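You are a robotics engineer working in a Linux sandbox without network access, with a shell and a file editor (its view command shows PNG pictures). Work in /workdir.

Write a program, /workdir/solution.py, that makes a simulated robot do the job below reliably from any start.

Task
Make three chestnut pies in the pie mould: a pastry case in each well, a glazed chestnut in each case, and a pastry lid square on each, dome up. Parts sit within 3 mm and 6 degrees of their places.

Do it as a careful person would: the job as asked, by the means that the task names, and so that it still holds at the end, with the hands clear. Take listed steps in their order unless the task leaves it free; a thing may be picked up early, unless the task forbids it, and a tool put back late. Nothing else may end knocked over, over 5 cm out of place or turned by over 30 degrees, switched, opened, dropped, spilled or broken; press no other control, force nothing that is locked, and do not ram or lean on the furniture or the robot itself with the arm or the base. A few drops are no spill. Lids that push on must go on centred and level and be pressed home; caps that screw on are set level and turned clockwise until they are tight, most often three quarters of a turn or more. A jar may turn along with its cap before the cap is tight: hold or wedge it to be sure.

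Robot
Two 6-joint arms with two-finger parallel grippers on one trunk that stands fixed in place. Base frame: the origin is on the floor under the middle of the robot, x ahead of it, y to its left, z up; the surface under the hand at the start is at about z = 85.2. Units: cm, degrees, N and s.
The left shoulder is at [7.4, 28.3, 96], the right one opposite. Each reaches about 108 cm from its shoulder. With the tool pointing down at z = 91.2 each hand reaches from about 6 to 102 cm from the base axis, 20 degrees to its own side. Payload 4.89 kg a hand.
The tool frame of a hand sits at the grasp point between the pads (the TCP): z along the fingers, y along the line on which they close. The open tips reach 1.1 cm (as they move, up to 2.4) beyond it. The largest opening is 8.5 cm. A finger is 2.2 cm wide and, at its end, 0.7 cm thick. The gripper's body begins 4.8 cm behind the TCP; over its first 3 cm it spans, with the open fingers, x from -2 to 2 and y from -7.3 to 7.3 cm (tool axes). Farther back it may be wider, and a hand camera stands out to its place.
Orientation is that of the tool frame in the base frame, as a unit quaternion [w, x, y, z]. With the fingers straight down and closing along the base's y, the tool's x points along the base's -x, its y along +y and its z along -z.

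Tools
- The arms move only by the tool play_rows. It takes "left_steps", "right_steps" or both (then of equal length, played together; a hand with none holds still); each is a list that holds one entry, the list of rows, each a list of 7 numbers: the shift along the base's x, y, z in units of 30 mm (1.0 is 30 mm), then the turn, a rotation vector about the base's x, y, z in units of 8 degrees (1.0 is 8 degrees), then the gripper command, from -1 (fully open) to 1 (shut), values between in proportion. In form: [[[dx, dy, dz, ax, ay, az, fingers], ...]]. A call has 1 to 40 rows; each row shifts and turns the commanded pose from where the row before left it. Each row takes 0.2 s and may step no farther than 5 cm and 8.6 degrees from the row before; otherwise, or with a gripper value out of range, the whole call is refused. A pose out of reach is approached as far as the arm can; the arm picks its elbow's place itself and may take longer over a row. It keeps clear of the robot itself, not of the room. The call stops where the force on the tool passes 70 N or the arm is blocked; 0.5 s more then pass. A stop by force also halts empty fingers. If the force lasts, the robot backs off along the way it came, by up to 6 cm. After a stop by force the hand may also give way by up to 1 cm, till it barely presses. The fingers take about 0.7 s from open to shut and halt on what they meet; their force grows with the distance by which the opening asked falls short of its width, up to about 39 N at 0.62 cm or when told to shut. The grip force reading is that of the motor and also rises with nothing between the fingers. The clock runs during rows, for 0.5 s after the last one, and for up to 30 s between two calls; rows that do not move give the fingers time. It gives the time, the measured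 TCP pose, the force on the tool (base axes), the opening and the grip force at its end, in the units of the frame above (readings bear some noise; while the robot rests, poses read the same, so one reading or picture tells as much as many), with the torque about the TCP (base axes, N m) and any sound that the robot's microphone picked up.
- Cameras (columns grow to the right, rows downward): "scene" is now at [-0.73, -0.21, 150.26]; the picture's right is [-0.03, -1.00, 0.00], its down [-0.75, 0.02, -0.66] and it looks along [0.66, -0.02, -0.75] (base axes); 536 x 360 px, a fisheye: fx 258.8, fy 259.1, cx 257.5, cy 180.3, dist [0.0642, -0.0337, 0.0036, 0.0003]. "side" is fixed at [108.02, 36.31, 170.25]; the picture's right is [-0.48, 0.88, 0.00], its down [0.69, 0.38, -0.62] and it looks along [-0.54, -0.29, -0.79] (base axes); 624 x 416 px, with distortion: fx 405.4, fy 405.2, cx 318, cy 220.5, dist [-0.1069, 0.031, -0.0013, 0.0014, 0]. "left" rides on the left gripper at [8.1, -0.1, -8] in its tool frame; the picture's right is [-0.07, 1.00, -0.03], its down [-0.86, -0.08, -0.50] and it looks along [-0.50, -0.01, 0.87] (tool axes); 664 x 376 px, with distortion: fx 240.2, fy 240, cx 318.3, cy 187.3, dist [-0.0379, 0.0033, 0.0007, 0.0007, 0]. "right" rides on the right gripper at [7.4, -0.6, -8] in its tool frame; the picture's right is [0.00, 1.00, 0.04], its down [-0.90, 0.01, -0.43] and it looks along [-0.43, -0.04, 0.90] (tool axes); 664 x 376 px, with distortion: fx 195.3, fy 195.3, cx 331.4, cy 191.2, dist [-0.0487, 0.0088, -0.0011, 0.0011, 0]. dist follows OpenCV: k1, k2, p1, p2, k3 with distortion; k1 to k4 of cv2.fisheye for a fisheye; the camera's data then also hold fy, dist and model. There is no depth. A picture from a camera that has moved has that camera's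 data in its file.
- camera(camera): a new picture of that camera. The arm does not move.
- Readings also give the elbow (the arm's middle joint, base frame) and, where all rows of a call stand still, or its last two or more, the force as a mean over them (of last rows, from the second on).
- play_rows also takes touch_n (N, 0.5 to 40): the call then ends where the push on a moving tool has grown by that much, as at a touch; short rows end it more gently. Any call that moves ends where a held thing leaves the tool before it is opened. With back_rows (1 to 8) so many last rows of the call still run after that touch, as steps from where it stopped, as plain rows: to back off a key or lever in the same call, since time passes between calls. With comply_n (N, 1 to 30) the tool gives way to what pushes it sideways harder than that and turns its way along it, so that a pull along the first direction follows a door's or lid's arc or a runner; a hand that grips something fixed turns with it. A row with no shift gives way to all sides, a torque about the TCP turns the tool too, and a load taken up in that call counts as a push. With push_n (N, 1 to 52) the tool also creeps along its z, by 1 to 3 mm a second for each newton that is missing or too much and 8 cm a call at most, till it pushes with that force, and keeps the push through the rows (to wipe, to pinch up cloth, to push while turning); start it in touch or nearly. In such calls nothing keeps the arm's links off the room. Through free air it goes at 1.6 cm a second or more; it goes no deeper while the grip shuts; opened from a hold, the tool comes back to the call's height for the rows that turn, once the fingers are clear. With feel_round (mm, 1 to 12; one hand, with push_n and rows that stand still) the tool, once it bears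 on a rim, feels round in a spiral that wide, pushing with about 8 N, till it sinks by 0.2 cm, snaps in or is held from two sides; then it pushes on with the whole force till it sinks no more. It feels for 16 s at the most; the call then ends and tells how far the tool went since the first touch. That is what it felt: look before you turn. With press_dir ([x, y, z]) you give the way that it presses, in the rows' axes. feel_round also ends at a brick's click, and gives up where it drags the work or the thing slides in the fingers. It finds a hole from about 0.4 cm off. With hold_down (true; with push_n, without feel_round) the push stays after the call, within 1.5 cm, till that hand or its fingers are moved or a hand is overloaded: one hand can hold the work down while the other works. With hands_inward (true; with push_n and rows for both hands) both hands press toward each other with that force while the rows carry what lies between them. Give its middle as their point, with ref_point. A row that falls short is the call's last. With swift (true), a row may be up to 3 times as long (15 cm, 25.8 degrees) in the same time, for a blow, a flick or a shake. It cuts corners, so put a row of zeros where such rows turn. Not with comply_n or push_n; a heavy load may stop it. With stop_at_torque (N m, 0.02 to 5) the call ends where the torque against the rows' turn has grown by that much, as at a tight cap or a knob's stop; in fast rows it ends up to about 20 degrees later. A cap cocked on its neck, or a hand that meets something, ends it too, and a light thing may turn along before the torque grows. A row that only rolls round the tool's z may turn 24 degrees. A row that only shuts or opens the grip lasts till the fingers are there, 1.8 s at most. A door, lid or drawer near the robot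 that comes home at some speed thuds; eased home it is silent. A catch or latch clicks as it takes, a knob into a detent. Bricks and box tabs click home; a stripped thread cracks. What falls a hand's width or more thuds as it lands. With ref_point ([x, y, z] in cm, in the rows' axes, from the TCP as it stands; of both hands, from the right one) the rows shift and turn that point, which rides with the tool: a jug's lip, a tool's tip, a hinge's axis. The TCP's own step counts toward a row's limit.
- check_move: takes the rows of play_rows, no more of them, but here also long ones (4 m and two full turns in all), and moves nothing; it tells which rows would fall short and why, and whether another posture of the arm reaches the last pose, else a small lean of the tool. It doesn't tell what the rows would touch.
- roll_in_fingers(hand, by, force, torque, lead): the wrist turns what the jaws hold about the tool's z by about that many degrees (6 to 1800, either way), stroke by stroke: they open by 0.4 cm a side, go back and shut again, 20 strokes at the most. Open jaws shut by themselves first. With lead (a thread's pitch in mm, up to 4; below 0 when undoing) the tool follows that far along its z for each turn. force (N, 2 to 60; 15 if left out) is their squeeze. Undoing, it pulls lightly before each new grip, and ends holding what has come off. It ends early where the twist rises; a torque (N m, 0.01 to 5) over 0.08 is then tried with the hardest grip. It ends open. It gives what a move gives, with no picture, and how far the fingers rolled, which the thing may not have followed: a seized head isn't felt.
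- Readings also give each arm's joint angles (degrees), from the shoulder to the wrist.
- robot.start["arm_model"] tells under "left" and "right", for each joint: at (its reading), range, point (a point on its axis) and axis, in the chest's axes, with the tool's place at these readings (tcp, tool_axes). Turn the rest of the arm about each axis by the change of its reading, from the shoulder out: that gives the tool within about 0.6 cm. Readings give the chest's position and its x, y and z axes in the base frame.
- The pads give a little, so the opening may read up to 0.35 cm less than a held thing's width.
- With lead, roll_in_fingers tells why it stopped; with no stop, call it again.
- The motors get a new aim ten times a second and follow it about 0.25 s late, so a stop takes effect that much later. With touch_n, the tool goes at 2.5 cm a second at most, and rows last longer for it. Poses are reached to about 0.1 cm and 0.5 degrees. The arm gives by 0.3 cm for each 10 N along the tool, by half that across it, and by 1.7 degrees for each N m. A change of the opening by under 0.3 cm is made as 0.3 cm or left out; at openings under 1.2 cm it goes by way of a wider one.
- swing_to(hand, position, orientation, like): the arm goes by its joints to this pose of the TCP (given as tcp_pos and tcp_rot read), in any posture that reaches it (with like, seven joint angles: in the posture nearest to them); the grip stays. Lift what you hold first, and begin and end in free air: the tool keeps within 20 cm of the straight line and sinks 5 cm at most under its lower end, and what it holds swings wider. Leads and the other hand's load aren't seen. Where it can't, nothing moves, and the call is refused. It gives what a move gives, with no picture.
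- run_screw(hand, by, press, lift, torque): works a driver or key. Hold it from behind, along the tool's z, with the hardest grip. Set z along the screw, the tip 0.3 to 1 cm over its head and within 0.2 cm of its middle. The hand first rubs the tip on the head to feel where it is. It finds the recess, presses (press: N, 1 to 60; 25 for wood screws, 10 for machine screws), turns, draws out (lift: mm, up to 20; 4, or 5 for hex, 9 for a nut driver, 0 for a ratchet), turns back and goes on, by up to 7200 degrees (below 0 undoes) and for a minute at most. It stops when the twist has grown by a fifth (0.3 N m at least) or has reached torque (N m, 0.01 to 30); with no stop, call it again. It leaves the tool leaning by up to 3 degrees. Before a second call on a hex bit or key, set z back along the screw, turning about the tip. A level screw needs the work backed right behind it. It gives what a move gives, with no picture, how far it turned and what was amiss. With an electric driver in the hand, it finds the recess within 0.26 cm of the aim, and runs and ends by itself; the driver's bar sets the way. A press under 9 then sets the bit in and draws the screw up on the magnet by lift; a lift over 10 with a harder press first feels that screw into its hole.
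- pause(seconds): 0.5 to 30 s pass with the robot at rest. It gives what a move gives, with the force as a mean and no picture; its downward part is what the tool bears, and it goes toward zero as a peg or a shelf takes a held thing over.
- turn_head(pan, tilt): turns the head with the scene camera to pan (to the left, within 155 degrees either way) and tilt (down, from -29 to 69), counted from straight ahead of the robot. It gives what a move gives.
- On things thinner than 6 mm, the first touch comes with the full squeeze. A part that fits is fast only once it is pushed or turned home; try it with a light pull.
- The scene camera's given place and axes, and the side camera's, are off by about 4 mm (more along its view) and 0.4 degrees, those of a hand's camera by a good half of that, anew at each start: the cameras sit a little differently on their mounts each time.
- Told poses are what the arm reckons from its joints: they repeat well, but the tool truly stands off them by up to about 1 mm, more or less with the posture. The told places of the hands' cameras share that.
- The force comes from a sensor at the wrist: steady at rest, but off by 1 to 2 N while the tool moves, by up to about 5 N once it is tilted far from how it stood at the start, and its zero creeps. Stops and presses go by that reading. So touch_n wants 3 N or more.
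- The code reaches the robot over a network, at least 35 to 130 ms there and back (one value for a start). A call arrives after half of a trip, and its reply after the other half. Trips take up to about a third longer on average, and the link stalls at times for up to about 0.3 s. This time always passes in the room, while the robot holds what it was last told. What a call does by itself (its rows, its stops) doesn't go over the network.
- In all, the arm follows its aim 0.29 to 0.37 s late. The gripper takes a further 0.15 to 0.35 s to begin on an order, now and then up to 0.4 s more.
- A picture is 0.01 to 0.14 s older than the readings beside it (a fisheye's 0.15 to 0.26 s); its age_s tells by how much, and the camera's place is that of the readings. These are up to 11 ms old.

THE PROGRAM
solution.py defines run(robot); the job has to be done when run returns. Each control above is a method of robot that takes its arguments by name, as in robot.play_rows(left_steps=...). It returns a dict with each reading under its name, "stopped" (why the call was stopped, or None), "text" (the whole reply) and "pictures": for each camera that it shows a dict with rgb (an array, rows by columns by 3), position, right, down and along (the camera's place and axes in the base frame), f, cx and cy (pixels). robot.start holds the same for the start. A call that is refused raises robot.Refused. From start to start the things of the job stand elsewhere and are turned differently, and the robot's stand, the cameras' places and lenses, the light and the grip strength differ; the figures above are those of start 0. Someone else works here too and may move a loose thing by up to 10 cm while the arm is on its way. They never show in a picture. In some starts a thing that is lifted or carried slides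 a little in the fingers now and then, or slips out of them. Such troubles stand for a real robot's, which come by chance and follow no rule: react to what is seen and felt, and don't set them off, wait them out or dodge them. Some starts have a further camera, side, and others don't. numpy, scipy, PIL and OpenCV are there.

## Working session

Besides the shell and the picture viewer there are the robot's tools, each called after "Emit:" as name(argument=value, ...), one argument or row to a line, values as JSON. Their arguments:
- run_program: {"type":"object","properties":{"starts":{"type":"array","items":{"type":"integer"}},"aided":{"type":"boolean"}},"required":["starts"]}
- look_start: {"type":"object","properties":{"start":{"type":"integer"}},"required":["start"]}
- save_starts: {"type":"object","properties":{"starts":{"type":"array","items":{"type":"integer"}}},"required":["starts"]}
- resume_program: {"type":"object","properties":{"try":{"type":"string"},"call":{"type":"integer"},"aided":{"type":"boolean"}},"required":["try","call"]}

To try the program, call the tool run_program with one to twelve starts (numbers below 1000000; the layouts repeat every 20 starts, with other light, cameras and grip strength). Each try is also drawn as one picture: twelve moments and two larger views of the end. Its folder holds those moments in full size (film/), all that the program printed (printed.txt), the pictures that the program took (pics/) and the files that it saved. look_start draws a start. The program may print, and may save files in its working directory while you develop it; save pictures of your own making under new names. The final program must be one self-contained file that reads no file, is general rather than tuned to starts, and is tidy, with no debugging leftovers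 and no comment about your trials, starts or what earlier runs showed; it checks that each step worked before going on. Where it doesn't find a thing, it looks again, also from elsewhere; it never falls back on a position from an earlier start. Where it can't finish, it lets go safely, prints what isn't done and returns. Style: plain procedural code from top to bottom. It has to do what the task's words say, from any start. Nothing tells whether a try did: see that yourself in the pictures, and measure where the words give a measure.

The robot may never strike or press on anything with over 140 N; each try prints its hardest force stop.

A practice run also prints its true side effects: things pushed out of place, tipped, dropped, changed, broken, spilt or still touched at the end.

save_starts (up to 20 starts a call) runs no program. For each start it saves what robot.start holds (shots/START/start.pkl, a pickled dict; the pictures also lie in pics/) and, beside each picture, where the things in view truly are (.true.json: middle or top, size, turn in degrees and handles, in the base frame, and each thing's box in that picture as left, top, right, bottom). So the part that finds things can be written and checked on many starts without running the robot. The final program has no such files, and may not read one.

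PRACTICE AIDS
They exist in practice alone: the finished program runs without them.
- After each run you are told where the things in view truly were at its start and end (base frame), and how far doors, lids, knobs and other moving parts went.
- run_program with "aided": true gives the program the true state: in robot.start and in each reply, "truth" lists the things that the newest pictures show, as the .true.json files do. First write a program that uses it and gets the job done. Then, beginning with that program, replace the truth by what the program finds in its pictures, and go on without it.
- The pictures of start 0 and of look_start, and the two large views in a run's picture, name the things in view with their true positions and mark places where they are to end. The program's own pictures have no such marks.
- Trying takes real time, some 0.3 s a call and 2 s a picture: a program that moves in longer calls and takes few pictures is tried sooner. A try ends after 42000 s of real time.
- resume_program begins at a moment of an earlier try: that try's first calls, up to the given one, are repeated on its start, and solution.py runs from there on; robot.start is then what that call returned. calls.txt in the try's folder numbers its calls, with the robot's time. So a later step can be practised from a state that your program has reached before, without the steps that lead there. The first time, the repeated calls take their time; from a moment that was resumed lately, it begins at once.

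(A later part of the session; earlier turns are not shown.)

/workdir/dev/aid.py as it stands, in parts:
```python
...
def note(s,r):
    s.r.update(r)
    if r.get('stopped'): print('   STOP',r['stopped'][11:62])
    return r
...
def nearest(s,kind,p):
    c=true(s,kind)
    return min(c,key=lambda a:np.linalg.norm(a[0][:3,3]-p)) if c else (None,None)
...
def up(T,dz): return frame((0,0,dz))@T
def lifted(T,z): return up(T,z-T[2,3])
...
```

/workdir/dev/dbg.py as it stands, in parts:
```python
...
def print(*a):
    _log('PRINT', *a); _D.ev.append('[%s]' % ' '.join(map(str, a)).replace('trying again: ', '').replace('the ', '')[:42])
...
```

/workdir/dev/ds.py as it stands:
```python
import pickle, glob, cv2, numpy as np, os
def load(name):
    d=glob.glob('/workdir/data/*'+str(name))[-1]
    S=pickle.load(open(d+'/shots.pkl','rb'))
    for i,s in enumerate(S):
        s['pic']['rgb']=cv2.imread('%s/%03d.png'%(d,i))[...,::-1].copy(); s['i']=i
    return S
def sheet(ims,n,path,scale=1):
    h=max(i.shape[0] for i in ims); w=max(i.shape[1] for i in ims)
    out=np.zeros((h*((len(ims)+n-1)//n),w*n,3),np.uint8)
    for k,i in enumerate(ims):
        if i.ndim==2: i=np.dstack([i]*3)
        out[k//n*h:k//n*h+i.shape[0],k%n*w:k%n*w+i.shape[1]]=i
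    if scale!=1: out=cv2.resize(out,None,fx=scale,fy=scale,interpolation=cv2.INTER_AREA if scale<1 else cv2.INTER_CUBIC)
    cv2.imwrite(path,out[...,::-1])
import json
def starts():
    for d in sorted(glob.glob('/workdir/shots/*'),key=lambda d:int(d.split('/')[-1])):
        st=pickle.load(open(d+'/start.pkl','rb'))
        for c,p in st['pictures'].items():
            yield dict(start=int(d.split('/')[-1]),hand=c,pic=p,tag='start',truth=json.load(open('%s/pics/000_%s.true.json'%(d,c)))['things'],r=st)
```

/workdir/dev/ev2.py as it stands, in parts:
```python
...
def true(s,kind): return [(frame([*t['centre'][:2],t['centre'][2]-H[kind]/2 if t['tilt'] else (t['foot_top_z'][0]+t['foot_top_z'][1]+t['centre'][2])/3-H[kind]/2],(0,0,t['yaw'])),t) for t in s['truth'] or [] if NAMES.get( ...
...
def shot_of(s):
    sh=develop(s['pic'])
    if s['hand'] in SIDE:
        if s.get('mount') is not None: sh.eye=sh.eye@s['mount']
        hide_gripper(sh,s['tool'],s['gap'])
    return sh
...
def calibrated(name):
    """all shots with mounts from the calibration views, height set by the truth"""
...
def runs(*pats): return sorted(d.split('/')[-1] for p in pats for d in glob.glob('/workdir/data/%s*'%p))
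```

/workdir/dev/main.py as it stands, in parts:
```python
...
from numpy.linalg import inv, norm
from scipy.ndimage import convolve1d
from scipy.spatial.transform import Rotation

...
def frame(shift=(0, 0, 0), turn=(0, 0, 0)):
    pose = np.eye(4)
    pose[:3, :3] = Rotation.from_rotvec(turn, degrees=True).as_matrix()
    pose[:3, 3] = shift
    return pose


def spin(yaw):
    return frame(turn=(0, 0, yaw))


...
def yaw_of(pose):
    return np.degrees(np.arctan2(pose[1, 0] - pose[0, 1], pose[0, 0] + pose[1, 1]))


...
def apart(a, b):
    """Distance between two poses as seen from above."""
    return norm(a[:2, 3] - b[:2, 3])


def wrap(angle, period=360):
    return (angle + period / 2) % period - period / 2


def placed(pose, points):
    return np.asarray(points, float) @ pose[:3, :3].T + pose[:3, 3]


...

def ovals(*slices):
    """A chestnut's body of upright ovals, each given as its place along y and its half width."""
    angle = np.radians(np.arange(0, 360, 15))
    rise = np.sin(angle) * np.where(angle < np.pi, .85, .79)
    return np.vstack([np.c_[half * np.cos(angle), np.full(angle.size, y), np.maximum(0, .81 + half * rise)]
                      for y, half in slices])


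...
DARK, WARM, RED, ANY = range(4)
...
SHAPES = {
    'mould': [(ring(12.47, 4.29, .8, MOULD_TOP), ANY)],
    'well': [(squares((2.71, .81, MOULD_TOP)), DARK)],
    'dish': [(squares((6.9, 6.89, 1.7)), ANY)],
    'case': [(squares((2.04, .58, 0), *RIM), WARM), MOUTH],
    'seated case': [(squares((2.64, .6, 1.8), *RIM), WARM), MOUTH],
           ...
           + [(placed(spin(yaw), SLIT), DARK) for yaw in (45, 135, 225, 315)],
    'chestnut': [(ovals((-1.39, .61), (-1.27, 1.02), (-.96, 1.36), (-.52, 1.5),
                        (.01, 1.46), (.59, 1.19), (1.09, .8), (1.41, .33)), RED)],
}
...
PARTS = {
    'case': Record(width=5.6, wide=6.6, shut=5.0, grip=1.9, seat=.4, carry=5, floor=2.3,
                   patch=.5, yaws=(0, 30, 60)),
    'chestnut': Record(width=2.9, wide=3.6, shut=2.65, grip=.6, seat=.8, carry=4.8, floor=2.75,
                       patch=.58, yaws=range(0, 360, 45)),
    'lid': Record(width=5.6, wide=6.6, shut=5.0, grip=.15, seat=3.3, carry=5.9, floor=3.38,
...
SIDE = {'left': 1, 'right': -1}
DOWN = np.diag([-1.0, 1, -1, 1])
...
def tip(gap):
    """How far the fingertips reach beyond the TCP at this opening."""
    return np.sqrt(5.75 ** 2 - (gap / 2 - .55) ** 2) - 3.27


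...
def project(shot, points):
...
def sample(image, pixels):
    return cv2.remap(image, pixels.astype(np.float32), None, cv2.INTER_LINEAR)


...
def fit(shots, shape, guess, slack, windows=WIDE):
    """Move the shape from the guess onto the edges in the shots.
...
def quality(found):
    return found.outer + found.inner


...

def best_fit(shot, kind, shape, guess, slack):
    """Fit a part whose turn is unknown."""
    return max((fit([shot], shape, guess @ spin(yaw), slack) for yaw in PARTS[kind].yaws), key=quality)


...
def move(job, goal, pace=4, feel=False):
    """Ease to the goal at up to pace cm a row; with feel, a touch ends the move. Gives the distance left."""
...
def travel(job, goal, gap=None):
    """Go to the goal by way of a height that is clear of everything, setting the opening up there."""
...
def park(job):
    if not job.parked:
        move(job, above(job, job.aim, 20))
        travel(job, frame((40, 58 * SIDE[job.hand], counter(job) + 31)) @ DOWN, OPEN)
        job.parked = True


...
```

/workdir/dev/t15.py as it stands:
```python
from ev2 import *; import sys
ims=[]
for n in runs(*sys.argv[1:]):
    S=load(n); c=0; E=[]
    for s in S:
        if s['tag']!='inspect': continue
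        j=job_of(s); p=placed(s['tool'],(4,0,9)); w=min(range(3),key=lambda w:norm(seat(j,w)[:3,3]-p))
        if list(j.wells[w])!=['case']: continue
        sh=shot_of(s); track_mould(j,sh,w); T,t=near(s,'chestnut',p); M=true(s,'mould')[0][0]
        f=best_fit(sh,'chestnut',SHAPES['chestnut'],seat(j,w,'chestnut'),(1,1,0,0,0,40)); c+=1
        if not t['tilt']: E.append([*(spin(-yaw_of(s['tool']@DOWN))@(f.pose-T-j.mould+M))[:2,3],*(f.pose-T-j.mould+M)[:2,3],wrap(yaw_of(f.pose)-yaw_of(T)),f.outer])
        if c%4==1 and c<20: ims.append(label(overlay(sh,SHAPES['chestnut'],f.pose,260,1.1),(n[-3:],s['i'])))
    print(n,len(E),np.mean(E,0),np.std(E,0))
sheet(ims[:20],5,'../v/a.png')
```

View /workdir/v/a.png

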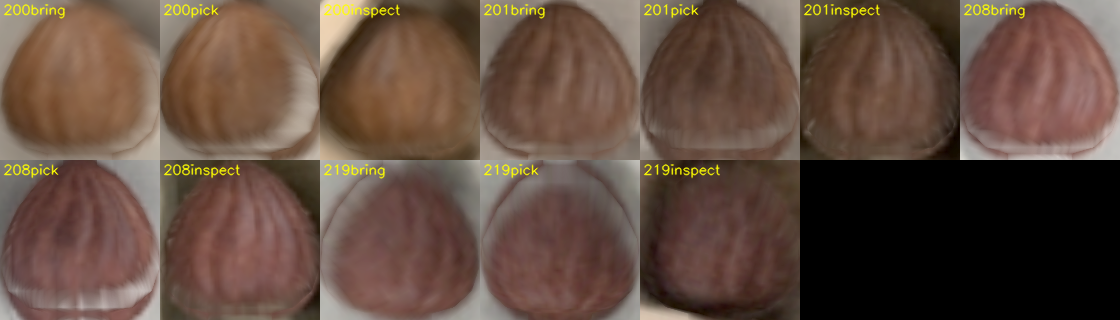

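```bash
cd /workdir/dev && cat > t17.py <<'E'
# collect chestnut views with all candidate fits
from ev2 import *; import sys
out=[]
for n in runs('018','019','024'):
    if n.startswith('018'): S,_=calibrated(n)
    else: S=load(n)
    c=0
    for s in S:
        if s['tag'] not in ('inspect','pick','bring','look','pre','check') or s['hand'] not in SIDE: continue
        sh=s.get('shot') or shot_of(s)
        for T,t in true(s,'chestnut'):
            p=placed(s['tool'],(2,0,7))
            if norm(T[:2,3]-p[:2])>(4 if s['tag'] not in('bring','look') else 8) or t['tilt']: continue
            if any(apart(L,T)<2 for L,_ in true(s,'lid')): continue
            incase=any(apart(L,T)<2 for L,_ in true(s,'case'))
            if incase and s['tag'] not in ('inspect','check'): continue
            fs=[fit([sh],SHAPES['chestnut'],frame(T[:3,3])@spin(y),(1,1,0 if incase else .5,0,0,40)) for y in range(0,360,45)]
            small=Record(eye=sh.eye,lens={k:v for k,v in sh.lens.items() if k!='rgb'})
            out.append(dict(n=n,i=s['i'],tag={'look':'bring','pre':'pick','check':'inspect'}.get(s['tag'],s['tag']),T=T,fs=fs,eye=sh.eye))
pickle.dump(out,open('../v/nuts.pkl','wb')); print(len(out))
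E
time python t17.py
cat > t18.py <<'E'
from ev2 import *; import sys, collections
from scipy.ndimage import gaussian_filter1d
D=pickle.load(open('../v/nuts.pkl','rb'))
def stripes(shot,pose,lo=-.9,hi=.9,sig=1.,sig2=4,face=.35):
    y,phi=np.meshgrid(np.linspace(lo,hi,19),np.radians(np.arange(0,181,3)),indexing='ij')
    half=np.interp(y,[-1.39,-1.27,-.96,-.52,.01,.59,1.09,1.41],[.61,1.02,1.36,1.5,1.46,1.19,.8,.33])
    P=np.stack([half*np.cos(phi),y,.81+.85*half*np.sin(phi)],-1)
    W=placed(pose,P); N=W-placed(pose,(0,-.3,.6)); V=shot.eye[:3,3]-W
    uv=project(shot,W)
    w=(np.sum(N*V,2)/norm(N,axis=2)/norm(V,axis=2)>face)*(sample(shot.free,uv)>.99)
    I=sample(shot.maps[DARK],uv)
    G=gaussian_filter1d(I,sig,1,order=2)
    G=np.clip(G/(1e-9+np.median(abs(G[w>0]))),-1.5,1.5)*w if w.any() else G*0
    return (G.sum(0)**2/np.maximum(w.sum(0),1)).sum()/((G**2).sum()+1e-9)
cfgs=[dict(sig=s,face=f,lo=lo,hi=hi) for s in (1,1.5,2) for f in (.35,.5) for lo,hi in ((-.9,.9),(-1.1,1.1))]
R=collections.defaultdict(list); cur=None
for d in D:
    if d['n']!=cur: cur=d['n']; S=load(cur)
    sh=shot_of(S[d['i']]); sh.eye=d['eye']
    d['err']=np.array([abs(wrap(yaw_of(f.pose)-yaw_of(d['T']))) for f in d['fs']]); d['o']=np.array([f.outer for f in d['fs']])
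    d['s']=np.array([[stripes(sh,f.pose,**c) for f in d['fs']] for c in cfgs])
for tag in ('bring','pick','inspect'):
    E=[d for d in D if d['tag']==tag]; print(tag,len(E),'outline wrong',sum(d['err'][d['o'].argmax()]>25 for d in E),'none right',sum(d['err'].min()>25 for d in E))
    for k,c in enumerate(cfgs): print('  ',c,[sum(d['err'][(a*d['o']+d['s'][k]).argmax()]>25 for d in E) for a in (0,.3,1,2)])
E
python t18.py
```

```text
287
bring 109 outline wrong 10 none right 0
   {'sig': 1, 'face': 0.35, 'lo': -0.9, 'hi': 0.9} [np.int64(10), np.int64(6), np.int64(2), np.int64(1)]
   {'sig': 1, 'face': 0.35, 'lo': -1.1, 'hi': 1.1} [np.int64(12), np.int64(7), np.int64(5), np.int64(2)]
   {'sig': 1, 'face': 0.5, 'lo': -0.9, 'hi': 0.9} [np.int64(5), np.int64(3), np.int64(0), np.int64(0)]
   {'sig': 1, 'face': 0.5, 'lo': -1.1, 'hi': 1.1} [np.int64(6), np.int64(3), np.int64(1), np.int64(1)]
   {'sig': 1.5, 'face': 0.35, 'lo': -0.9, 'hi': 0.9} [np.int64(25), np.int64(17), np.int64(9), np.int64(4)]
   {'sig': 1.5, 'face': 0.35, 'lo': -1.1, 'hi': 1.1} [np.int64(25), np.int64(20), np.int64(13), np.int64(7)]
   {'sig': 1.5, 'face': 0.5, 'lo': -0.9, 'hi': 0.9} [np.int64(11), np.int64(9), np.int64(6), np.int64(3)]
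   {'sig': 1.5, 'face': 0.5, 'lo': -1.1, 'hi': 1.1} [np.int64(12), np.int64(10), np.int64(8), np.int64(4)]
   {'sig': 2, 'face': 0.35, 'lo': -0.9, 'hi': 0.9} [np.int64(36), np.int64(32), np.int64(27), np.int64(12)]
   {'sig': 2, 'face': 0.35, 'lo': -1.1, 'hi': 1.1} [np.int64(37), np.int64(36), np.int64(28), np.int64(16)]
   {'sig': 2, 'face': 0.5, 'lo': -0.9, 'hi': 0.9} [np.int64(26), np.int64(21), np.int64(17), np.int64(13)]
   {'sig': 2, 'face': 0.5, 'lo': -1.1, 'hi': 1.1} [np.int64(32), np.int64(26), np.int64(20), np.int64(12)]
pick 72 outline wrong 3 none right 0
   {'sig': 1, 'face': 0.35, 'lo': -0.9, 'hi': 0.9} [np.int64(15), np.int64(11), np.int64(3), np.int64(2)]
   {'sig': 1, 'face': 0.35, 'lo': -1.1, 'hi': 1.1} [np.int64(13), np.int64(7), np.int64(2), np.int64(1)]
   {'sig': 1, 'face': 0.5, 'lo': -0.9, 'hi': 0.9} [np.int64(14), np.int64(10), np.int64(0), np.int64(0)]
   {'sig': 1, 'face': 0.5, 'lo': -1.1, 'hi': 1.1} [np.int64(14), np.int64(7), np.int64(0), np.int64(0)]
   {'sig': 1.5, 'face': 0.35, 'lo': -0.9, 'hi': 0.9} [np.int64(14), np.int64(11), np.int64(2), np.int64(2)]
   {'sig': 1.5, 'face': 0.35, 'lo': -1.1, 'hi': 1.1} [np.int64(11), np.int64(7), np.int64(2), np.int64(2)]
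   {'sig': 1.5, 'face': 0.5, 'lo': -0.9, 'hi': 0.9} [np.int64(14), np.int64(10), np.int64(2), np.int64(0)]
   {'sig': 1.5, 'face': 0.5, 'lo': -1.1, 'hi': 1.1} [np.int64(14), np.int64(8), np.int64(1), np.int64(0)]
   {'sig': 2, 'face': 0.35, 'lo': -0.9, 'hi': 0.9} [np.int64(14), np.int64(11), np.int64(3), np.int64(3)]
   {'sig': 2, 'face': 0.35, 'lo': -1.1, 'hi': 1.1} [np.int64(12), np.int64(8), np.int64(3), np.int64(2)]
   {'sig': 2, 'face': 0.5, 'lo': -0.9, 'hi': 0.9} [np.int64(16), np.int64(11), np.int64(3), np.int64(2)]
   {'sig': 2, 'face': 0.5, 'lo': -1.1, 'hi': 1.1} [np.int64(15), np.int64(7), np.int64(1), np.int64(0)]
inspect 106 outline wrong 42 none right 0
   {'sig': 1, 'face': 0.35, 'lo': -0.9, 'hi': 0.9} [np.int64(17), np.int64(13), np.int64(11), np.int64(12)]
   {'sig': 1, 'face': 0.35, 'lo': -1.1, 'hi': 1.1} [np.int64(18), np.int64(13), np.int64(12), np.int64(13)]
   {'sig': 1, 'face': 0.5, 'lo': -0.9, 'hi': 0.9} [np.int64(15), np.int64(11), np.int64(9), np.int64(6)]
   {'sig': 1, 'face': 0.5, 'lo': -1.1, 'hi': 1.1} [np.int64(16), np.int64(10), np.int64(11), np.int64(10)]
   {'sig': 1.5, 'face': 0.35, 'lo': -0.9, 'hi': 0.9} [np.int64(23), np.int64(20), np.int64(16), np.int64(17)]
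   {'sig': 1.5, 'face': 0.35, 'lo': -1.1, 'hi': 1.1} [np.int64(24), np.int64(22), np.int64(19), np.int64(18)]
   {'sig': 1.5, 'face': 0.5, 'lo': -0.9, 'hi': 0.9} [np.int64(22), np.int64(16), np.int64(14), np.int64(14)]
   {'sig': 1.5, 'face': 0.5, 'lo': -1.1, 'hi': 1.1} [np.int64(26), np.int64(22), np.int64(21), np.int64(19)]
   {'sig': 2, 'face': 0.35, 'lo': -0.9, 'hi': 0.9} [np.int64(30), np.int64(24), np.int64(23), np.int64(21)]
   {'sig': 2, 'face': 0.35, 'lo': -1.1, 'hi': 1.1} [np.int64(29), np.int64(27), np.int64(25), np.int64(22)]
   {'sig': 2, 'face': 0.5, 'lo': -0.9, 'hi': 0.9} [np.int64(27), np.int64(22), np.int64(23), np.int64(22)]
   {'sig': 2, 'face': 0.5, 'lo': -1.1, 'hi': 1.1} [np.int64(28), np.int64(25), np.int64(23), np.int64(22)]
real	0m35.138s
user	0m33.991s
sys	0m1.136s
```

```bash
cd /workdir/dev && cat > t18.py <<'E'
from ev2 import *; import sys, collections
from scipy.ndimage import gaussian_filter1d
D=pickle.load(open('../v/nuts.pkl','rb'))
def stripes(shot,pose,lo=-.9,hi=.9,sig=1.,a=30,face=.5,clip=1.5,step=3):
    y,phi=np.meshgrid(np.linspace(lo,hi,19),np.radians(np.arange(a,181-a,step)),indexing='ij')
    half=np.interp(y,[-1.39,-1.27,-.96,-.52,.01,.59,1.09,1.41],[.61,1.02,1.36,1.5,1.46,1.19,.8,.33])
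    P=np.stack([half*np.cos(phi),y,.81+.85*half*np.sin(phi)],-1)
    W=placed(pose,P); N=W-placed(pose,(0,-.3,.6)); V=shot.eye[:3,3]-W
    uv=project(shot,W)
    w=(np.sum(N*V,2)/norm(N,axis=2)/norm(V,axis=2)>face)*(sample(shot.free,uv)>.99)
    I=sample(shot.maps[DARK],uv)
    G=gaussian_filter1d(I,sig,1,order=2,mode='nearest')
    G=(np.clip(G/(1e-9+np.median(abs(G[w>0]))),-clip,clip) if clip else np.sign(G))*w if w.any() else G*0
    return (G.sum(0)**2/np.maximum(w.sum(0),1)).sum()/((G**2).sum()+1e-9)
cfgs=[dict(a=a,face=f,clip=c,sig=s) for a in (0,35) for f in (-1,.5,.6,.7) for c in (0,1.5) for s in (.8,1.1)]
R=collections.defaultdict(list); cur=None
for d in D:
    if d['n']!=cur: cur=d['n']; S=load(cur)
    sh=shot_of(S[d['i']]); sh.eye=d['eye']
    d['err']=np.array([abs(wrap(yaw_of(f.pose)-yaw_of(d['T']))) for f in d['fs']]); d['o']=np.array([f.outer for f in d['fs']])
    d['s']=np.array([[stripes(sh,f.pose,**c) for f in d['fs']] for c in cfgs])
for k,c in enumerate(cfgs): print(*c.values(),*[[int(sum(d['err'][(a*d['o']+d['s'][k]).argmax()]>25 for d in D if d['tag']==tag)) for a in (0,.5,1,2)] for tag in ('bring','pick','inspect')])
E
python t18.py
```

```text
0 -1 0 0.8 [36, 28, 22, 12] [46, 39, 35, 31] [20, 15, 14, 14]
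0 -1 0 1.1 [41, 33, 27, 19] [48, 42, 38, 33] [25, 19, 14, 13]
0 -1 1.5 0.8 [43, 33, 26, 18] [43, 38, 32, 25] [18, 18, 14, 16]
0 -1 1.5 1.1 [45, 35, 31, 21] [44, 40, 37, 31] [22, 21, 18, 16]
0 0.5 0 0.8 [2, 0, 0, 0] [13, 4, 0, 0] [5, 3, 1, 3]
0 0.5 0 1.1 [5, 2, 2, 0] [15, 6, 0, 0] [8, 3, 2, 3]
0 0.5 1.5 0.8 [3, 0, 0, 0] [13, 7, 0, 0] [13, 9, 6, 6]
0 0.5 1.5 1.1 [6, 3, 1, 1] [14, 8, 0, 0] [16, 10, 9, 6]
0 0.6 0 0.8 [3, 0, 0, 0] [12, 8, 1, 1] [5, 1, 1, 2]
0 0.6 0 1.1 [4, 0, 0, 0] [12, 9, 0, 0] [8, 2, 1, 2]
0 0.6 1.5 0.8 [4, 0, 0, 0] [12, 8, 1, 0] [12, 6, 4, 4]
0 0.6 1.5 1.1 [4, 0, 0, 0] [11, 9, 2, 0] [12, 7, 7, 6]
0 0.7 0 0.8 [6, 0, 0, 0] [13, 9, 1, 1] [11, 3, 4, 2]
0 0.7 0 1.1 [6, 0, 0, 0] [15, 9, 1, 0] [12, 5, 4, 3]
0 0.7 1.5 0.8 [6, 0, 0, 0] [13, 8, 3, 1] [15, 6, 5, 3]
0 0.7 1.5 1.1 [5, 0, 0, 0] [13, 8, 3, 0] [14, 8, 8, 4]
35 -1 0 0.8 [6, 5, 3, 1] [13, 9, 6, 5] [10, 10, 9, 6]
35 -1 0 1.1 [10, 5, 3, 2] [19, 10, 7, 5] [13, 10, 10, 7]
35 -1 1.5 0.8 [3, 1, 1, 1] [14, 8, 8, 5] [14, 13, 10, 9]
35 -1 1.5 1.1 [7, 3, 1, 1] [15, 10, 10, 6] [16, 13, 11, 10]
35 0.5 0 0.8 [4, 0, 0, 0] [11, 5, 0, 0] [9, 3, 2, 3]
35 0.5 0 1.1 [9, 4, 0, 0] [13, 5, 0, 0] [11, 5, 5, 4]
35 0.5 1.5 0.8 [4, 0, 0, 0] [11, 7, 0, 0] [12, 7, 5, 5]
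35 0.5 1.5 1.1 [8, 2, 0, 0] [12, 9, 0, 0] [15, 11, 11, 10]
35 0.6 0 0.8 [4, 0, 0, 0] [13, 7, 0, 0] [7, 1, 2, 2]
35 0.6 0 1.1 [4, 0, 0, 0] [14, 9, 0, 0] [10, 2, 2, 2]
35 0.6 1.5 0.8 [4, 0, 0, 0] [13, 7, 2, 0] [11, 6, 4, 2]
35 0.6 1.5 1.1 [6, 1, 0, 0] [12, 9, 2, 0] [13, 8, 8, 5]
35 0.7 0 0.8 [6, 0, 0, 0] [15, 5, 1, 0] [12, 4, 2, 2]
35 0.7 0 1.1 [7, 0, 0, 0] [14, 9, 1, 1] [15, 7, 4, 2]
35 0.7 1.5 0.8 [6, 0, 0, 0] [14, 8, 2, 0] [15, 6, 5, 4]
35 0.7 1.5 1.1 [6, 0, 0, 0] [14, 10, 3, 1] [14, 8, 7, 6]
```

```bash
cd /workdir/dev && cat aid.py | head -120; head -30 e6.py; grep -n "def cur" *.py
```

```text
import numpy as np, pickle
from types import SimpleNamespace as NS
from scipy.spatial.transform import Rotation as Rot
DOWN=np.diag([-1.,1,-1,1])
SIDE={'left':1,'right':-1}
def frame(p=(0,0,0),rv=(0,0,0)):
    T=np.eye(4); T[:3,:3]=Rot.from_rotvec(rv,degrees=True).as_matrix(); T[:3,3]=p; return T
def yaw_of(T): return np.degrees(np.arctan2(T[1,0]-T[0,1],T[0,0]+T[1,1]))
def wrap(a,n=360): return (a+n/2)%n-n/2
def tip(g): return np.sqrt(5.75**2-(g/2-.55)**2)-3.27
def note(s,r):
    s.r.update(r)
    if r.get('stopped'): print('   STOP',r['stopped'][11:62])
    return r
def tool(s,h):
    T=frame(s.r[h+'_tcp_pos']); T[:3,:3]=Rot.from_quat(s.r[h+'_tcp_rot'],scalar_first=True).as_matrix(); return T
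def arm(h,T):
    z=T[:3,2]; w=T[:3,3]-24.2*z-[6,42*SIDE[h],96]
    az=np.arctan2(w[1],w[0])+SIDE[h]*np.arcsin(min(1,13.4/np.hypot(*w[:2])))
    out=np.array([np.cos(az),np.sin(az),0]); u=np.cross(z,[-out[1],out[0],0]); u/=np.linalg.norm(u); w=w-10*u
    return np.hypot(w@out,w[2]), wrap(yaw_of(T@DOWN)-np.degrees(az)), out
def split(T):
    y=yaw_of(T@DOWN); return np.r_[T[:3,3],y,Rot.from_matrix((T@DOWN@frame(rv=(0,0,-y)))[:3,:3]).as_rotvec(degrees=True)]
def join(v): return frame(v[:3],v[4:])@frame(rv=(0,0,v[3]))@DOWN
def move(s,h,*goals,gap=None,step=4.,**kw):
    if gap is not None: s.gap[h]=gap
    g=1-2*s.gap[h]/8.5
    path=[s.aim.get(h,tool(s,h))]
    for G in goals:
        a,b=split(path[-1]),split(G)
        n=int(np.ceil(max(1,1.55*np.linalg.norm((b-a)[:3])/step,1.55*(abs(b[3]-a[3])+np.linalg.norm((b-a)[4:]))/8.4)))
        for t in np.arange(1,n+1)/n:
            T=join(a+(b-a)*(3*t*t-2*t**3))
            for _ in range(3):
                r,_,out=arm(h,T); T[:3,3]-=max(0,r-81.0)*out
            path.append(T)
    rows=[[*map(float,(B[:3,3]-A[:3,3])/3),*map(float,Rot.from_matrix(B[:3,:3]@A[:3,:3].T).as_rotvec(degrees=True)/8),g] for A,B in zip(path,path[1:])] or [[0]*6+[g]]*2
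    for i in range(0,len(rows),40):
        r=note(s,s.robot.play_rows(**{h+'_steps':[rows[i:i+40]]},**kw))
        if r['stopped']: s.aim.pop(h,None); return False
    s.aim[h]=join(.7*split(path[-1])+.3*split(tool(s,h)))
    if goals:
        e=tool(s,h)[:3,3]-path[-1][:3,3]; s.errs.append(e)
        if np.linalg.norm(e)>.25: print('   short',e.round(2),r['text'].split('clock')[0][:200])
    return True
def snap(s,h,tag):
    r=s.robot.camera(camera=h); s.truth=r['truth']
    s.shots.append(dict(tag=tag,hand=h,pic={k:v for k,v in r['pictures'][h].items() if k!='rgb'},truth=r['truth'],tool=tool(s,h) if h in SIDE else None,gap=s.r.get(h+'_finger_gap')))
    for t in r['truth']:
        if t['name'] in NAMES:
            k=NAMES[t['name']]; s.seen.setdefault(k,[])
    return r
NAMES={'pastry case':'case','pastry lid':'lid','glazed chestnut':'nut','pie mould':'mould'}
H={'case':2.9,'lid':1.8,'nut':2.1,'mould':2.2}
def true(s,kind):
    return [(frame([*t['centre'][:2],t['centre'][2]-H[kind]/2 if t['tilt'] else t['foot_top_z'][0]],(0,0,t['yaw'])),t) for t in s.truth if NAMES.get(t['name'])==kind]
def nearest(s,kind,p):
    c=true(s,kind)
    return min(c,key=lambda a:np.linalg.norm(a[0][:3,3]-p)) if c else (None,None)
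def fmt(t): return '%s y%s t%s'%(t['centre'],t['yaw'],t['tilt']) if t else None
def up(T,dz): return frame((0,0,dz))@T
def lifted(T,z): return up(T,z-T[2,3])
def view(s,h,p,roll,height):
    out=arm(h,frame(p)@DOWN)[2]; yaw=np.degrees(np.arctan2(out[1],out[0]))+roll
    T=frame(rv=(0,0,yaw))@frame((8-.27*height,0,height-8))@DOWN
    for lean in range(0,44,4):
        V=frame(p,lean*np.array([out[1],-out[0],0]))@T
        if arm(h,V)[0]<79: break
    return V
def use(s,h):
    if s.hand!=h:
        if s.hand: park(s,s.hand)
        s.hand=h
def park(s,h): move(s,h,lifted(tool(s,h),max(108,tool(s,h)[2,3])),frame((40,58*SIDE[h],116))@DOWN,gap=8.5)
def travel(s,h,G,z):
    T=tool(s,h); w=[]
    if T[2,3]<z-.3: w.append(lifted(T,z))
    if G[2,3]<z-.3: w.append(lifted(G,z))
    return move(s,h,*w,G)
SPEC={'case':NS(w=5.6,ask=5.15,grip=2.1,seat=.35),'lid':NS(w=5.6,ask=5.15,grip=.15,seat=3.25),'nut':NS(w=3.0,ask=2.6,grip=.8,seat=2.6)}
def grasp(kind,lean):
    sp=SPEC[kind]
    return frame((0,0,sp.grip+1.1*abs(np.sin(np.radians(lean)))),(0,-lean,0))@frame((0,0,tip(max(sp.ask-.1,2.9))))@DOWN
def plan(s,kind,P,W):
    best=None
    others=[T[:3,3] for k in ('case','lid','nut') for T,_ in true(s,k) if np.linalg.norm(T[:2,3]-P[:2,3])>1]
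    for h in SIDE:
      for lean in (0,5,-5,10,-10,15,-15):
        G=grasp(kind,lean)
        def cost(T):
            r,j,_=arm(h,up(T,2)); return (r>80.8)*1e3+max(0,r-72)*.3+(abs(j)>120)*1e3+abs(j)/100+(abs(yaw_of(T@DOWN))>170)*1e3
        for k in range(4):
          A=P@frame(rv=(0,0,90*k)); a=cost(A@G)
          if kind=='nut' and k%2==0: a+=10
          for sg in (-1,1):
            f=(A@[0,sg*(SPEC[kind].w/2+.9),0,1])[:3]
            for o in others: a+=20*max(0,(4.6 if kind!='nut' else 2.8)-np.linalg.norm((o-f)[:2]))
          for m in range(4):
            B=W@frame(rv=(0,0,90*m)); c=a+cost(B@G)+abs(lean)*.8+(h!=s.hand)*1+(3 if m%2!=(kind=='nut') else 0)
            if best is None or c<best[0]: best=(c,h,k,m,lean)
    return best
def run(robot):
    s=NS(robot=robot,r=dict(robot.start),gap={'left':8.5,'right':8.5},shots=[],truth=robot.start['truth'],seen={},hand=None,errs=[],aim={})
    try: job(s)
    finally: pickle.dump(s.shots,open('shots.pkl','wb'))
def job(s):
    M=true(s,'mould')[0][0]; table=M[2,3]; T0=s.truth
    todo={k:[T for T,_ in true(s,k)] for k in ('case','nut','lid')}
    for h in SIDE: park(s,h)
    snap(s,'scene','scene')
    done=set()
    for kind in ('case','nut','lid'):
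        sp=SPEC[kind]
        for i,P in enumerate(todo[kind]):
          for attempt in range(3):
            W=M@frame((8*(i-1),0,0))
            c,h,k,m,lean=plan(s,kind,P,up(W,sp.seat)); use(s,h)
            if h not in done:
                done.add(h)
                travel(s,h,view(s,h,M[:3,3]*[.85,1,1],0,40),table+14); snap(s,h,'survey')

def job(s):
    M=true(s,'mould')[0][0]; table=M[2,3]
    todo={k:[T for T,_ in true(s,k)] for k in ('case','nut','lid')}
    for h in SIDE: park(s,h)
    for i in range(3): quick_case(s,i,todo['case'][i],M)
    for i,(depth,op) in enumerate(MODES):
        for attempt in range(3):
            cur(s); P,t=nearest(s,'nut',todo['nut'][i][:3,3]); W=nearest(s,'case',(M@frame((8*(i-1),0,0)))[:3,3])[0]
            SPEC['nut'].grip=.8
            c,h,k,m,lean=plan(s,'nut',P,W); use(s,h)
            G=grasp('nut',lean); A=P@frame(rv=(0,0,90*k))@G
            travel(s,h,up(A,2),table+9); move(s,h,gap=3.6); cur(s)
            if np.linalg.norm(nearest(s,'nut',P[:3,3])[0][:3,3]-P[:3,3])>.3: print('moved'); continue
            move(s,h,A,step=.6); F=s.r[h+'_ft_force']; move(s,h,gap=2.7); g=(s.r[h+'_finger_gap'],s.r[h+'_finger_force'])
            B=W@frame((0,0,2.9-depth-.8),(0,0,90*m))@G
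            travel(s,h,up(B,2),table+8); cur(s); Q,t=nearest(s,'nut',tool(s,h)[:3,3])
            if s.r[h+'_finger_gap']<2.78 or np.linalg.norm(Q[:2,3]-W[:2,3])>1: print('lost',g,F,fmt(t)); todo['nut'][i]=Q; continue
            B=frame((*(W-Q)[:2,3],0))@B; move(s,h,up(B,2),B,step=.6); cur(s); Q0,t0=nearest(s,'nut',W[:3,3]); F1=s.r[h+'_ft_force']
            move(s,h,gap=op); g2=(s.r[h+'_finger_gap'],s.r[h+'_finger_force'])
            move(s,h,gap=2.7); move(s,h,up(B,3),step=1); cur(s); Q,t=nearest(s,'nut',W[:3,3]); W2,tw=nearest(s,'case',W[:3,3])
            print(depth,op,'F',F[2],F1[2],g,g2,'shift in nut frame',(np.linalg.inv(Q0)@Q)[:3,3].round(2),'off',(np.linalg.inv(W2)@Q)[:3,3].round(2),'tilt',t0['tilt'],t['tilt'],'dyaw',t['yaw']-t0['yaw'],'case',(W2-W)[:3,3].round(1))
            break
    print('track',np.std(s.errs,0).round(3))
MODES=((.5,3.05),(.5,3.2),(.5,3.05))
e4.py:11:def cur(s): s.truth=s.r['truth']
```

```bash
cd /workdir/dev && python - <<'E'
s=open('main.py').read()
s=s.replace('''from scipy.ndimage import convolve1d
''','''from scipy.ndimage import convolve1d, gaussian_filter1d
''')
s=s.replace('''def ovals(*slices):
    """A chestnut's body of upright ovals, each given as its place along y and its half width."""
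    angle = np.radians(np.arange(0, 360, 15))
    rise = np.sin(angle) * np.where(angle < np.pi, .85, .79)
    return np.vstack([np.c_[half * np.cos(angle), np.full(angle.size, y), np.maximum(0, .81 + half * rise)]
                      for y, half in slices])
''','''SLICES = -1.39, -1.27, -.96, -.52, .01, .59, 1.09, 1.41


def skin(places, angles):
    """Points on a chestnut, at these places along y (toward its tip) and at these angles round y."""
    angle, y = np.meshgrid(np.radians(angles), places)
    half = np.interp(y, SLICES, (.61, 1.02, 1.36, 1.5, 1.46, 1.19, .8, .33))
    rise = np.sin(angle) * np.where(angle < np.pi, .85, .79)
    return np.dstack([half * np.cos(angle), y, np.maximum(0, .81 + half * rise)])
''')
s=s.replace('''    'chestnut': [(ovals((-1.39, .61), (-1.27, 1.02), (-.96, 1.36), (-.52, 1.5),
                        (.01, 1.46), (.59, 1.19), (1.09, .8), (1.41, .33)), RED)],''','''    'chestnut': [(np.vstack(skin(SLICES, range(0, 360, 15))), RED)],''')
s=s.replace('''def best_fit(shot, kind, shape, guess, slack):
    """Fit a part whose turn is unknown."""
    return max((fit([shot], shape, guess @ spin(yaw), slack) for yaw in PARTS[kind].yaws), key=quality)
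''','''def grain(shot, chestnut):
    """How clearly the stripes run toward the tip, if a chestnut lies so; its outline hardly tells."""
    points = placed(chestnut, skin(np.linspace(-.9, .9, 19), range(0, 181, 3)))
    outward, view = points - placed(chestnut, (0, -.3, .6)), shot.eye[:3, 3] - points
    pixels = project(shot, points)
    facing = np.sum(outward * view, 2) > .55 * norm(outward, axis=2) * norm(view, axis=2)
    stripes = np.sign(gaussian_filter1d(sample(shot.maps[DARK], pixels), .8, order=2, mode='nearest'))
    stripes *= facing & (sample(shot.free, pixels) > .99)
    return np.sum(stripes.sum(0) ** 2 / np.maximum(1, abs(stripes).sum(0))) / max(1, abs(stripes).sum())


def best_fit(shot, kind, shape, guess, slack):
    """Fit a part whose turn is unknown."""
    return max((fit([shot], shape, guess @ spin(yaw), slack) for yaw in PARTS[kind].yaws),
               key=lambda found: quality(found) + (2 * grain(shot, found.pose) if kind == 'chestnut' else 0))
''')
open('main.py','w').write(s)
E
python - <<'E'
import numpy as np
from scipy.ndimage import gaussian_filter1d
print(gaussian_filter1d(np.ones(9),.8,order=2), gaussian_filter1d(np.eye(9)[4],.8,order=2))
E
python t15.py 024
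cat > e10.py <<'E'

def cur(s): s.truth=s.r['truth']
def job(s):
    M=true(s,'mould')[0][0]; table=M[2,3]
    h='left'; park(s,'right'); P=true(s,'nut')[0][0]; W=frame((68,24.6,table+.6))
    first=True
    for ht,ask,op in ((.8,2.6,3.1),(1.0,2.5,3.1),(1.15,2.4,3.0),(1.15,2.1,3.0),(1.3,2.2,2.9),(1.3,1.9,2.9),(1.45,2.0,2.8)):
        out=[]; drop=2.75-.8-ht
        for rep in range(5):
            cur(s); P,t=nearest(s,'nut',P[:3,3])
            assert P[2,3]>table-.2 and t['tilt']<5,t
            G=frame((0,0,ht+tip(2.7)))@DOWN; A=P@frame((0,-.2,0),(0,0,90))
            if abs(yaw_of(A))>100: G=frame(rv=(0,0,180))@G
            G=frame((0,-.2,0),(0,0,90))@G
            A=P@G; s.gap[h]=3.8
            if first: travel(s,h,up(A,2),table+9); Y=frame(rv=(0,0,round(t['yaw']/90)*90))
            move(s,h,up(A,1.8),A,step=1); move(s,h,gap=ask); move(s,h); g=s.r[h+'_finger_gap'],s.r[h+'_finger_force']
            B=W@Y@frame((0,0,drop))@G
            if first: travel(s,h,up(B,2),table+9); first=False
            move(s,h,lifted(A,B[2,3]) if np.linalg.norm(A[:2,3]-B[:2,3])<3 else B,B,step=1)
            if rep==1: note(s,s.robot.pause(seconds=6))
            cur(s); Q0,t0=nearest(s,'nut',W[:3,3]); g2=s.r[h+'_finger_gap'],s.r[h+'_finger_force']
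            if rep==1: out.append(str((g,g2)))
            move(s,h,gap=op); move(s,h,up(B,1.5)); cur(s); P,t=nearest(s,'nut',W[:3,3])
            d=Y[:3,:3].T@(np.array(t['centre'])-W[:3,3]); out.append('(%.1f %.1f t%d h%.1f)'%(*d[:2],t0['tilt'],Q0[2,3]-W[2,3]-drop))
        print(ht,ask,*out)
E
cat aid.py e10.py > ../solution.py
```

```text
[-0.00039715 -0.00039715 -0.00039715 -0.00039715 -0.00039715 -0.00039715
 -0.00039715 -0.00039715 -0.00039715] [ 0.          0.00899564  0.17973305  0.20066372 -0.77918196  0.20066372
  0.17973305  0.00899564  0.        ]
024_start200 16 [-0.06 -0.02 -0.05  0.04 -7.17  0.52] [ 0.07  0.06  0.04  0.08 28.98  0.07]
024_start201 17 [ 0.01 -0.01 -0.04 -0.06 -1.03  0.65] [0.06 0.06 0.05 0.02 2.72 0.07]
024_start208 23 [-0.07  0.05 -0.02  0.08  0.63  0.92] [0.04 0.04 0.03 0.05 2.16 0.04]
024_start219 13 [-0.    0.01 -0.    0.02 -0.24  0.67] [0.04 0.04 0.04 0.04 5.65 0.07]
```

Emit:
run_program(
  starts=[0,20],
  aided=true,
)

```text
start 0: the program ran to its end; ended at 362 s after 220 calls; force stops 0; side effects: none; picture: runs/025_start0/film.png
truly, at the start (base frame, cm): pie mould middle [61.5, -2.7, 86.3], turned 35.0 degrees; pastry case middle [79.7, 35.4, 86.7], turned -47.0 degrees; glazed chestnut middle [52.4, 9.7, 86.8], turned 168.0 degrees; pastry lid middle [77.1, 16.1, 86.7], turned 85.0 degrees; pastry case middle [61.2, 16.4, 86.7], turned 159.0 degrees; glazed chestnut middle [51.1, 16.3, 86.8], turned 10.0 degrees; pastry lid middle [39.0, -8.6, 86.7], turned 106.0 degrees; pastry case middle [35.5, -0.9, 87.3], turned 52.0 degrees; glazed chestnut middle [46.2, 13.3, 86.8], turned -117.0 degrees; pastry lid middle [41.4, -18.1, 86.7], turned 159.0 degrees; shallow chestnut dish middle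 [49.4, 12.3, 86.0], turned 28.0 degrees; blue board middle [71.0, 22.1, 85.5], turned 50.0 degrees; green board middle [40.1, -8.9, 85.5], turned 21.0 degrees; large pan support middle [84.3, -33.9, 87.9], turned 18.0 degrees; small pan support middle [84.8, -11.9, 87.9], turned 75.0 degrees
truly, at the end (base frame, cm): pie mould middle [61.5, -2.7, 86.3], turned 35.0 degrees; pastry case middle [79.7, 35.4, 86.7], turned -47.0 degrees; glazed chestnut middle [67.4, 24.5, 86.9], turned 177.0 degrees; pastry lid middle [77.0, 16.1, 86.7], turned 85.0 degrees; pastry case middle [61.2, 16.4, 86.7], turned 159.0 degrees; glazed chestnut middle [51.1, 16.3, 86.8], turned 10.0 degrees; pastry lid middle [39.0, -8.6, 86.7], turned 106.0 degrees; pastry case middle [35.5, -0.9, 87.3], turned 52.0 degrees; glazed chestnut middle [46.2, 13.3, 86.8], turned -117.0 degrees; pastry lid middle [41.4, -18.1, 86.7], turned 159.0 degrees; blue board middle [71.0, 22.1, 85.5], turned 50.0 degrees; shallow chestnut dish middle [49.4, 12.3, 86.0], turned 28.0 degrees; scale power button middle [91.8, 22.1, 87.0], slid to -0.0 (shut 0.0, open 0.2); kitchen scale middle [92.7, 28.7, 86.3], turned 43.0 degrees; scale tare button middle [98.4, 29.3, 87.0], slid to -0.0 (shut 0.0, open 0.2); small pan support middle [84.8, -11.9, 87.9], turned 75.0 degrees
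truly, parts that move: scale power button slides from 0 (shut) to 2 (open) mm: -0 at the start, -0 to -0 on the way, -0 at the end; scale tare button slides from 0 (shut) to 2 (open) mm: -0 at the start, -0 to -0 on the way, -0 at the end
0.8 2.6 (0.5 0.0 t2 h-0.1) ((2.93, 13.4), (2.93, 13.2)) (-0.2 -0.1 t0 h0.1) (-0.2 -0.0 t0 h-0.0) (-0.2 -0.1 t0 h-0.0) (-0.1 -0.1 t0 h0.1)
1.0 2.5 (0.5 0.0 t1 h0.0) ((2.85, 14.0), (2.85, 14.5)) (0.5 0.0 t0 h0.1) (0.5 0.1 t0 h0.1) (0.5 -0.1 t0 h0.1) (0.6 0.0 t0 h0.1)
   STOP row 3 (left hand): the held thing left the tool; th
   STOP row 4 (left hand): the held thing left the tool; th
   STOP row 4 (left hand): the held thing left the tool; th
   STOP row 4 (left hand): the held thing left the tool; th
   STOP row 4 (left hand): the held thing left the tool; th
1.15 2.4 (0.7 0.0 t0 h-0.8) ((2.55, 6.4), (2.36, 0.1)) (0.8 0.0 t0 h-0.8) (0.9 0.0 t0 h-0.8) (0.8 -0.1 t0 h-0.8) (0.9 -0.1 t0 h-0.8)
   STOP row 4 (left hand): the held thing left the tool; th
   STOP row 3 (left hand): the held thing left the tool; th
   STOP row 4 (left hand): the held thing left the tool; th
   STOP row 4 (left hand): the held thing left the tool; th
   STOP row 4 (left hand): the held thing left the tool; th
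1.15 2.1 (0.5 -0.2 t0 h-0.8) ((2.39, 15.8), (2.05, 0.0)) (0.4 -0.1 t0 h-0.8) (0.4 -0.1 t0 h-0.8) (0.3 -0.1 t0 h-0.8) (0.4 -0.1 t0 h-0.8)
   STOP row 3 (left hand): the held thing left the tool; th
   STOP row 3 (left hand): the held thing left the tool; th
   STOP row 3 (left hand): the held thing left the tool; th
   STOP row 3 (left hand): the held thing left the tool; th
   STOP row 3 (left hand): the held thing left the tool; th
1.3 2.2 (0.6 -0.1 t0 h-0.6) ((2.36, 4.8), (2.2, 0.0)) (0.6 0.0 t0 h-0.6) (0.7 0.0 t0 h-0.6) (0.7 -0.1 t0 h-0.6) (0.7 0.0 t0 h-0.6)
   STOP row 3 (left hand): the held thing left the tool; th
   STOP row 2 (left hand): the held thing left the tool; th
   STOP row 2 (left hand): the held thing left the tool; th
   STOP row 2 (left hand): the held thing left the tool; th
   STOP row 2 (left hand): the held thing left the tool; th
1.3 1.9 (0.5 0.0 t0 h-0.6) ((2.24, 14.3), (1.79, 0.1)) (0.4 0.0 t0 h-0.6) (0.4 0.0 t0 h-0.6) (0.4 0.0 t0 h-0.6) (0.4 0.1 t0 h-0.6)
   STOP row 2 (left hand): the held thing left the tool; th
   STOP row 2 (left hand): the held thing left the tool; th
   STOP row 2 (left hand): the held thing left the tool; th
   STOP row 3 (left hand): the held thing left the tool; th
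   STOP row 2 (left hand): the held thing left the tool; th
1.45 2.0 (0.5 0.1 t0 h-0.5) ((2.17, 7.6), (1.86, 0.1)) (0.6 0.0 t0 h-0.5) (0.7 0.0 t0 h-0.5) (0.6 0.0 t0 h-0.5) (0.6 0.1 t0 h-0.5)

start 20: the program ran to its end; ended at 363 s after 220 calls; force stops 0; side effects: none; picture: runs/025_start20/film.png
truly, at the start (base frame, cm): pie mould middle [61.5, -2.7, 86.3], turned 35.0 degrees; pastry case middle [79.7, 35.4, 86.7], turned -47.0 degrees; glazed chestnut middle [52.4, 9.7, 86.8], turned 168.0 degrees; pastry lid middle [77.1, 16.1, 86.7], turned 85.0 degrees; pastry case middle [61.2, 16.4, 86.7], turned 159.0 degrees; glazed chestnut middle [51.1, 16.3, 86.8], turned 10.0 degrees; pastry lid middle [39.0, -8.6, 86.7], turned 106.0 degrees; pastry case middle [35.5, -0.9, 87.3], turned 52.0 degrees; glazed chestnut middle [46.2, 13.3, 86.8], turned -117.0 degrees; pastry lid middle [41.4, -18.1, 86.7], turned 159.0 degrees; shallow chestnut dish middle [49.4, 12.3, 86.0], turned 28.0 degrees; blue board middle [71.1, 22.1, 85.5], turned 50.0 degrees; green board middle [40.1, -8.9, 85.5], turned 21.0 degrees; small pan support middle [84.8, -11.9, 87.9], turned 75.0 degrees; large pan support middle [84.3, -34.0, 87.9], turned 18.0 degrees
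truly, at the end (base frame, cm): pie mould middle [61.5, -2.7, 86.3], turned 35.0 degrees; pastry case middle [79.7, 35.4, 86.7], turned -47.0 degrees; glazed chestnut middle [67.3, 24.6, 86.9], turned -176.0 degrees; pastry lid middle [77.0, 16.0, 86.7], turned 85.0 degrees; pastry case middle [61.2, 16.4, 86.7], turned 159.0 degrees; glazed chestnut middle [51.1, 16.3, 86.8], turned 10.0 degrees; pastry lid middle [39.0, -8.6, 86.7], turned 106.0 degrees; pastry case middle [35.5, -0.9, 87.3], turned 52.0 degrees; glazed chestnut middle [46.2, 13.3, 86.8], turned -117.0 degrees; pastry lid middle [41.4, -18.1, 86.7], turned 159.0 degrees; blue board middle [71.0, 22.0, 85.5], turned 50.0 degrees; shallow chestnut dish middle [49.4, 12.3, 86.0], turned 28.0 degrees; scale power button middle [91.8, 22.1, 87.0], slid to -0.0 (shut 0.0, open 0.2); kitchen scale middle [92.7, 28.6, 86.3], turned 43.0 degrees; scale tare button middle [98.4, 29.2, 87.0], slid to -0.0 (shut 0.0, open 0.2); small pan support middle [84.8, -11.9, 87.9], turned 75.0 degrees
truly, parts that move: scale power button slides from 0 (shut) to 2 (open) mm: -0 at the start, -0 to -0 on the way, -0 at the end; scale tare button slides from 0 (shut) to 2 (open) mm: -0 at the start, -0 to -0 on the way, -0 at the end
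0.8 2.6 (0.4 -0.2 t1 h-0.1) ((2.92, 14.7), (2.92, 15.5)) (-0.5 -0.1 t1 h0.1) (0.3 -0.1 t1 h0.0) (-0.3 -0.5 t0 h0.1) (0.4 -0.1 t0 h-0.0)
1.0 2.5 (0.5 -0.1 t0 h0.1) ((2.81, 11.9), (2.81, 12.1)) (0.2 -0.3 t0 h-0.0) (0.1 -0.1 t0 h-0.0) (0.2 -0.2 t0 h-0.0) (0.0 -0.1 t1 h-0.1)
   STOP row 3 (left hand): the held thing left the tool; th
   STOP row 3 (left hand): the held thing left the tool; th
   STOP row 3 (left hand): the held thing left the tool; th
   STOP row 3 (left hand): the held thing left the tool; th
1.15 2.4 (0.1 -0.1 t0 h-0.8) ((2.54, 3.8), (2.38, 0.0)) (0.2 -0.1 t0 h-0.8) (0.3 -0.1 t0 h-0.8) (0.4 -0.1 t0 h-0.8) (0.5 -0.1 t0 h-0.8)
   STOP row 4 (left hand): the held thing left the tool; th
   STOP row 4 (left hand): the held thing left the tool; th
   STOP row 4 (left hand): the held thing left the tool; th
   STOP row 5 (left hand): the held thing left the tool; th
   STOP row 5 (left hand): the held thing left the tool; th
1.15 2.1 (0.5 0.0 t0 h-0.8) ((2.3, 9.0), (2.03, 0.1)) (0.5 -0.1 t0 h-0.8) (0.4 -0.1 t0 h-0.8) (0.5 -0.2 t0 h-0.8) (0.6 -0.1 t0 h-0.8)
   STOP row 2 (left hand): the held thing left the tool; th
   STOP row 4 (left hand): the held thing left the tool; th
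   STOP row 2 (left hand): the held thing left the tool; th
   STOP row 4 (left hand): the held thing left the tool; th
   STOP row 2 (left hand): the held thing left the tool; th
   STOP row 3 (left hand): the held thing left the tool; th
   STOP row 2 (left hand): the held thing left the tool; th
   STOP row 2 (left hand): the held thing left the tool; th
1.3 2.2 (0.8 -0.1 t0 h-0.6) ((2.18, 1.0), (2.18, 0.1)) (0.9 -0.1 t0 h-0.6) (1.0 -0.1 t0 h-0.6) (1.1 -0.1 t0 h-0.6) (1.1 -0.1 t0 h-0.6)
   STOP row 4 (left hand): the held thing left the tool; th
   STOP row 3 (left hand): the held thing left the tool; th
   STOP row 2 (left hand): the held thing left the tool; th
   STOP row 2 (left hand): the held thing left the tool; th
   STOP row 2 (left hand): the held thing left the tool; th
1.3 1.9 (0.9 -0.1 t0 h-0.6) ((2.15, 13.5), (1.91, 0.2)) (0.3 0.0 t0 h-0.6) (-0.0 0.1 t0 h-0.6) (0.1 0.1 t0 h-0.6) (0.2 0.1 t0 h-0.6)
   STOP row 2 (left hand): the held thing left the tool; th
   STOP row 2 (left hand): the held thing left the tool; th
1.45 2.0 (0.3 0.1 t0 h-0.5) ((2.03, 1.5), (1.99, 0.1)) (0.5 0.1 t0 h-0.5) (0.5 0.1 t0 h-0.5) (0.6 0.0 t0 h-0.5) (0.7 0.0 t0 h-0.5)
```

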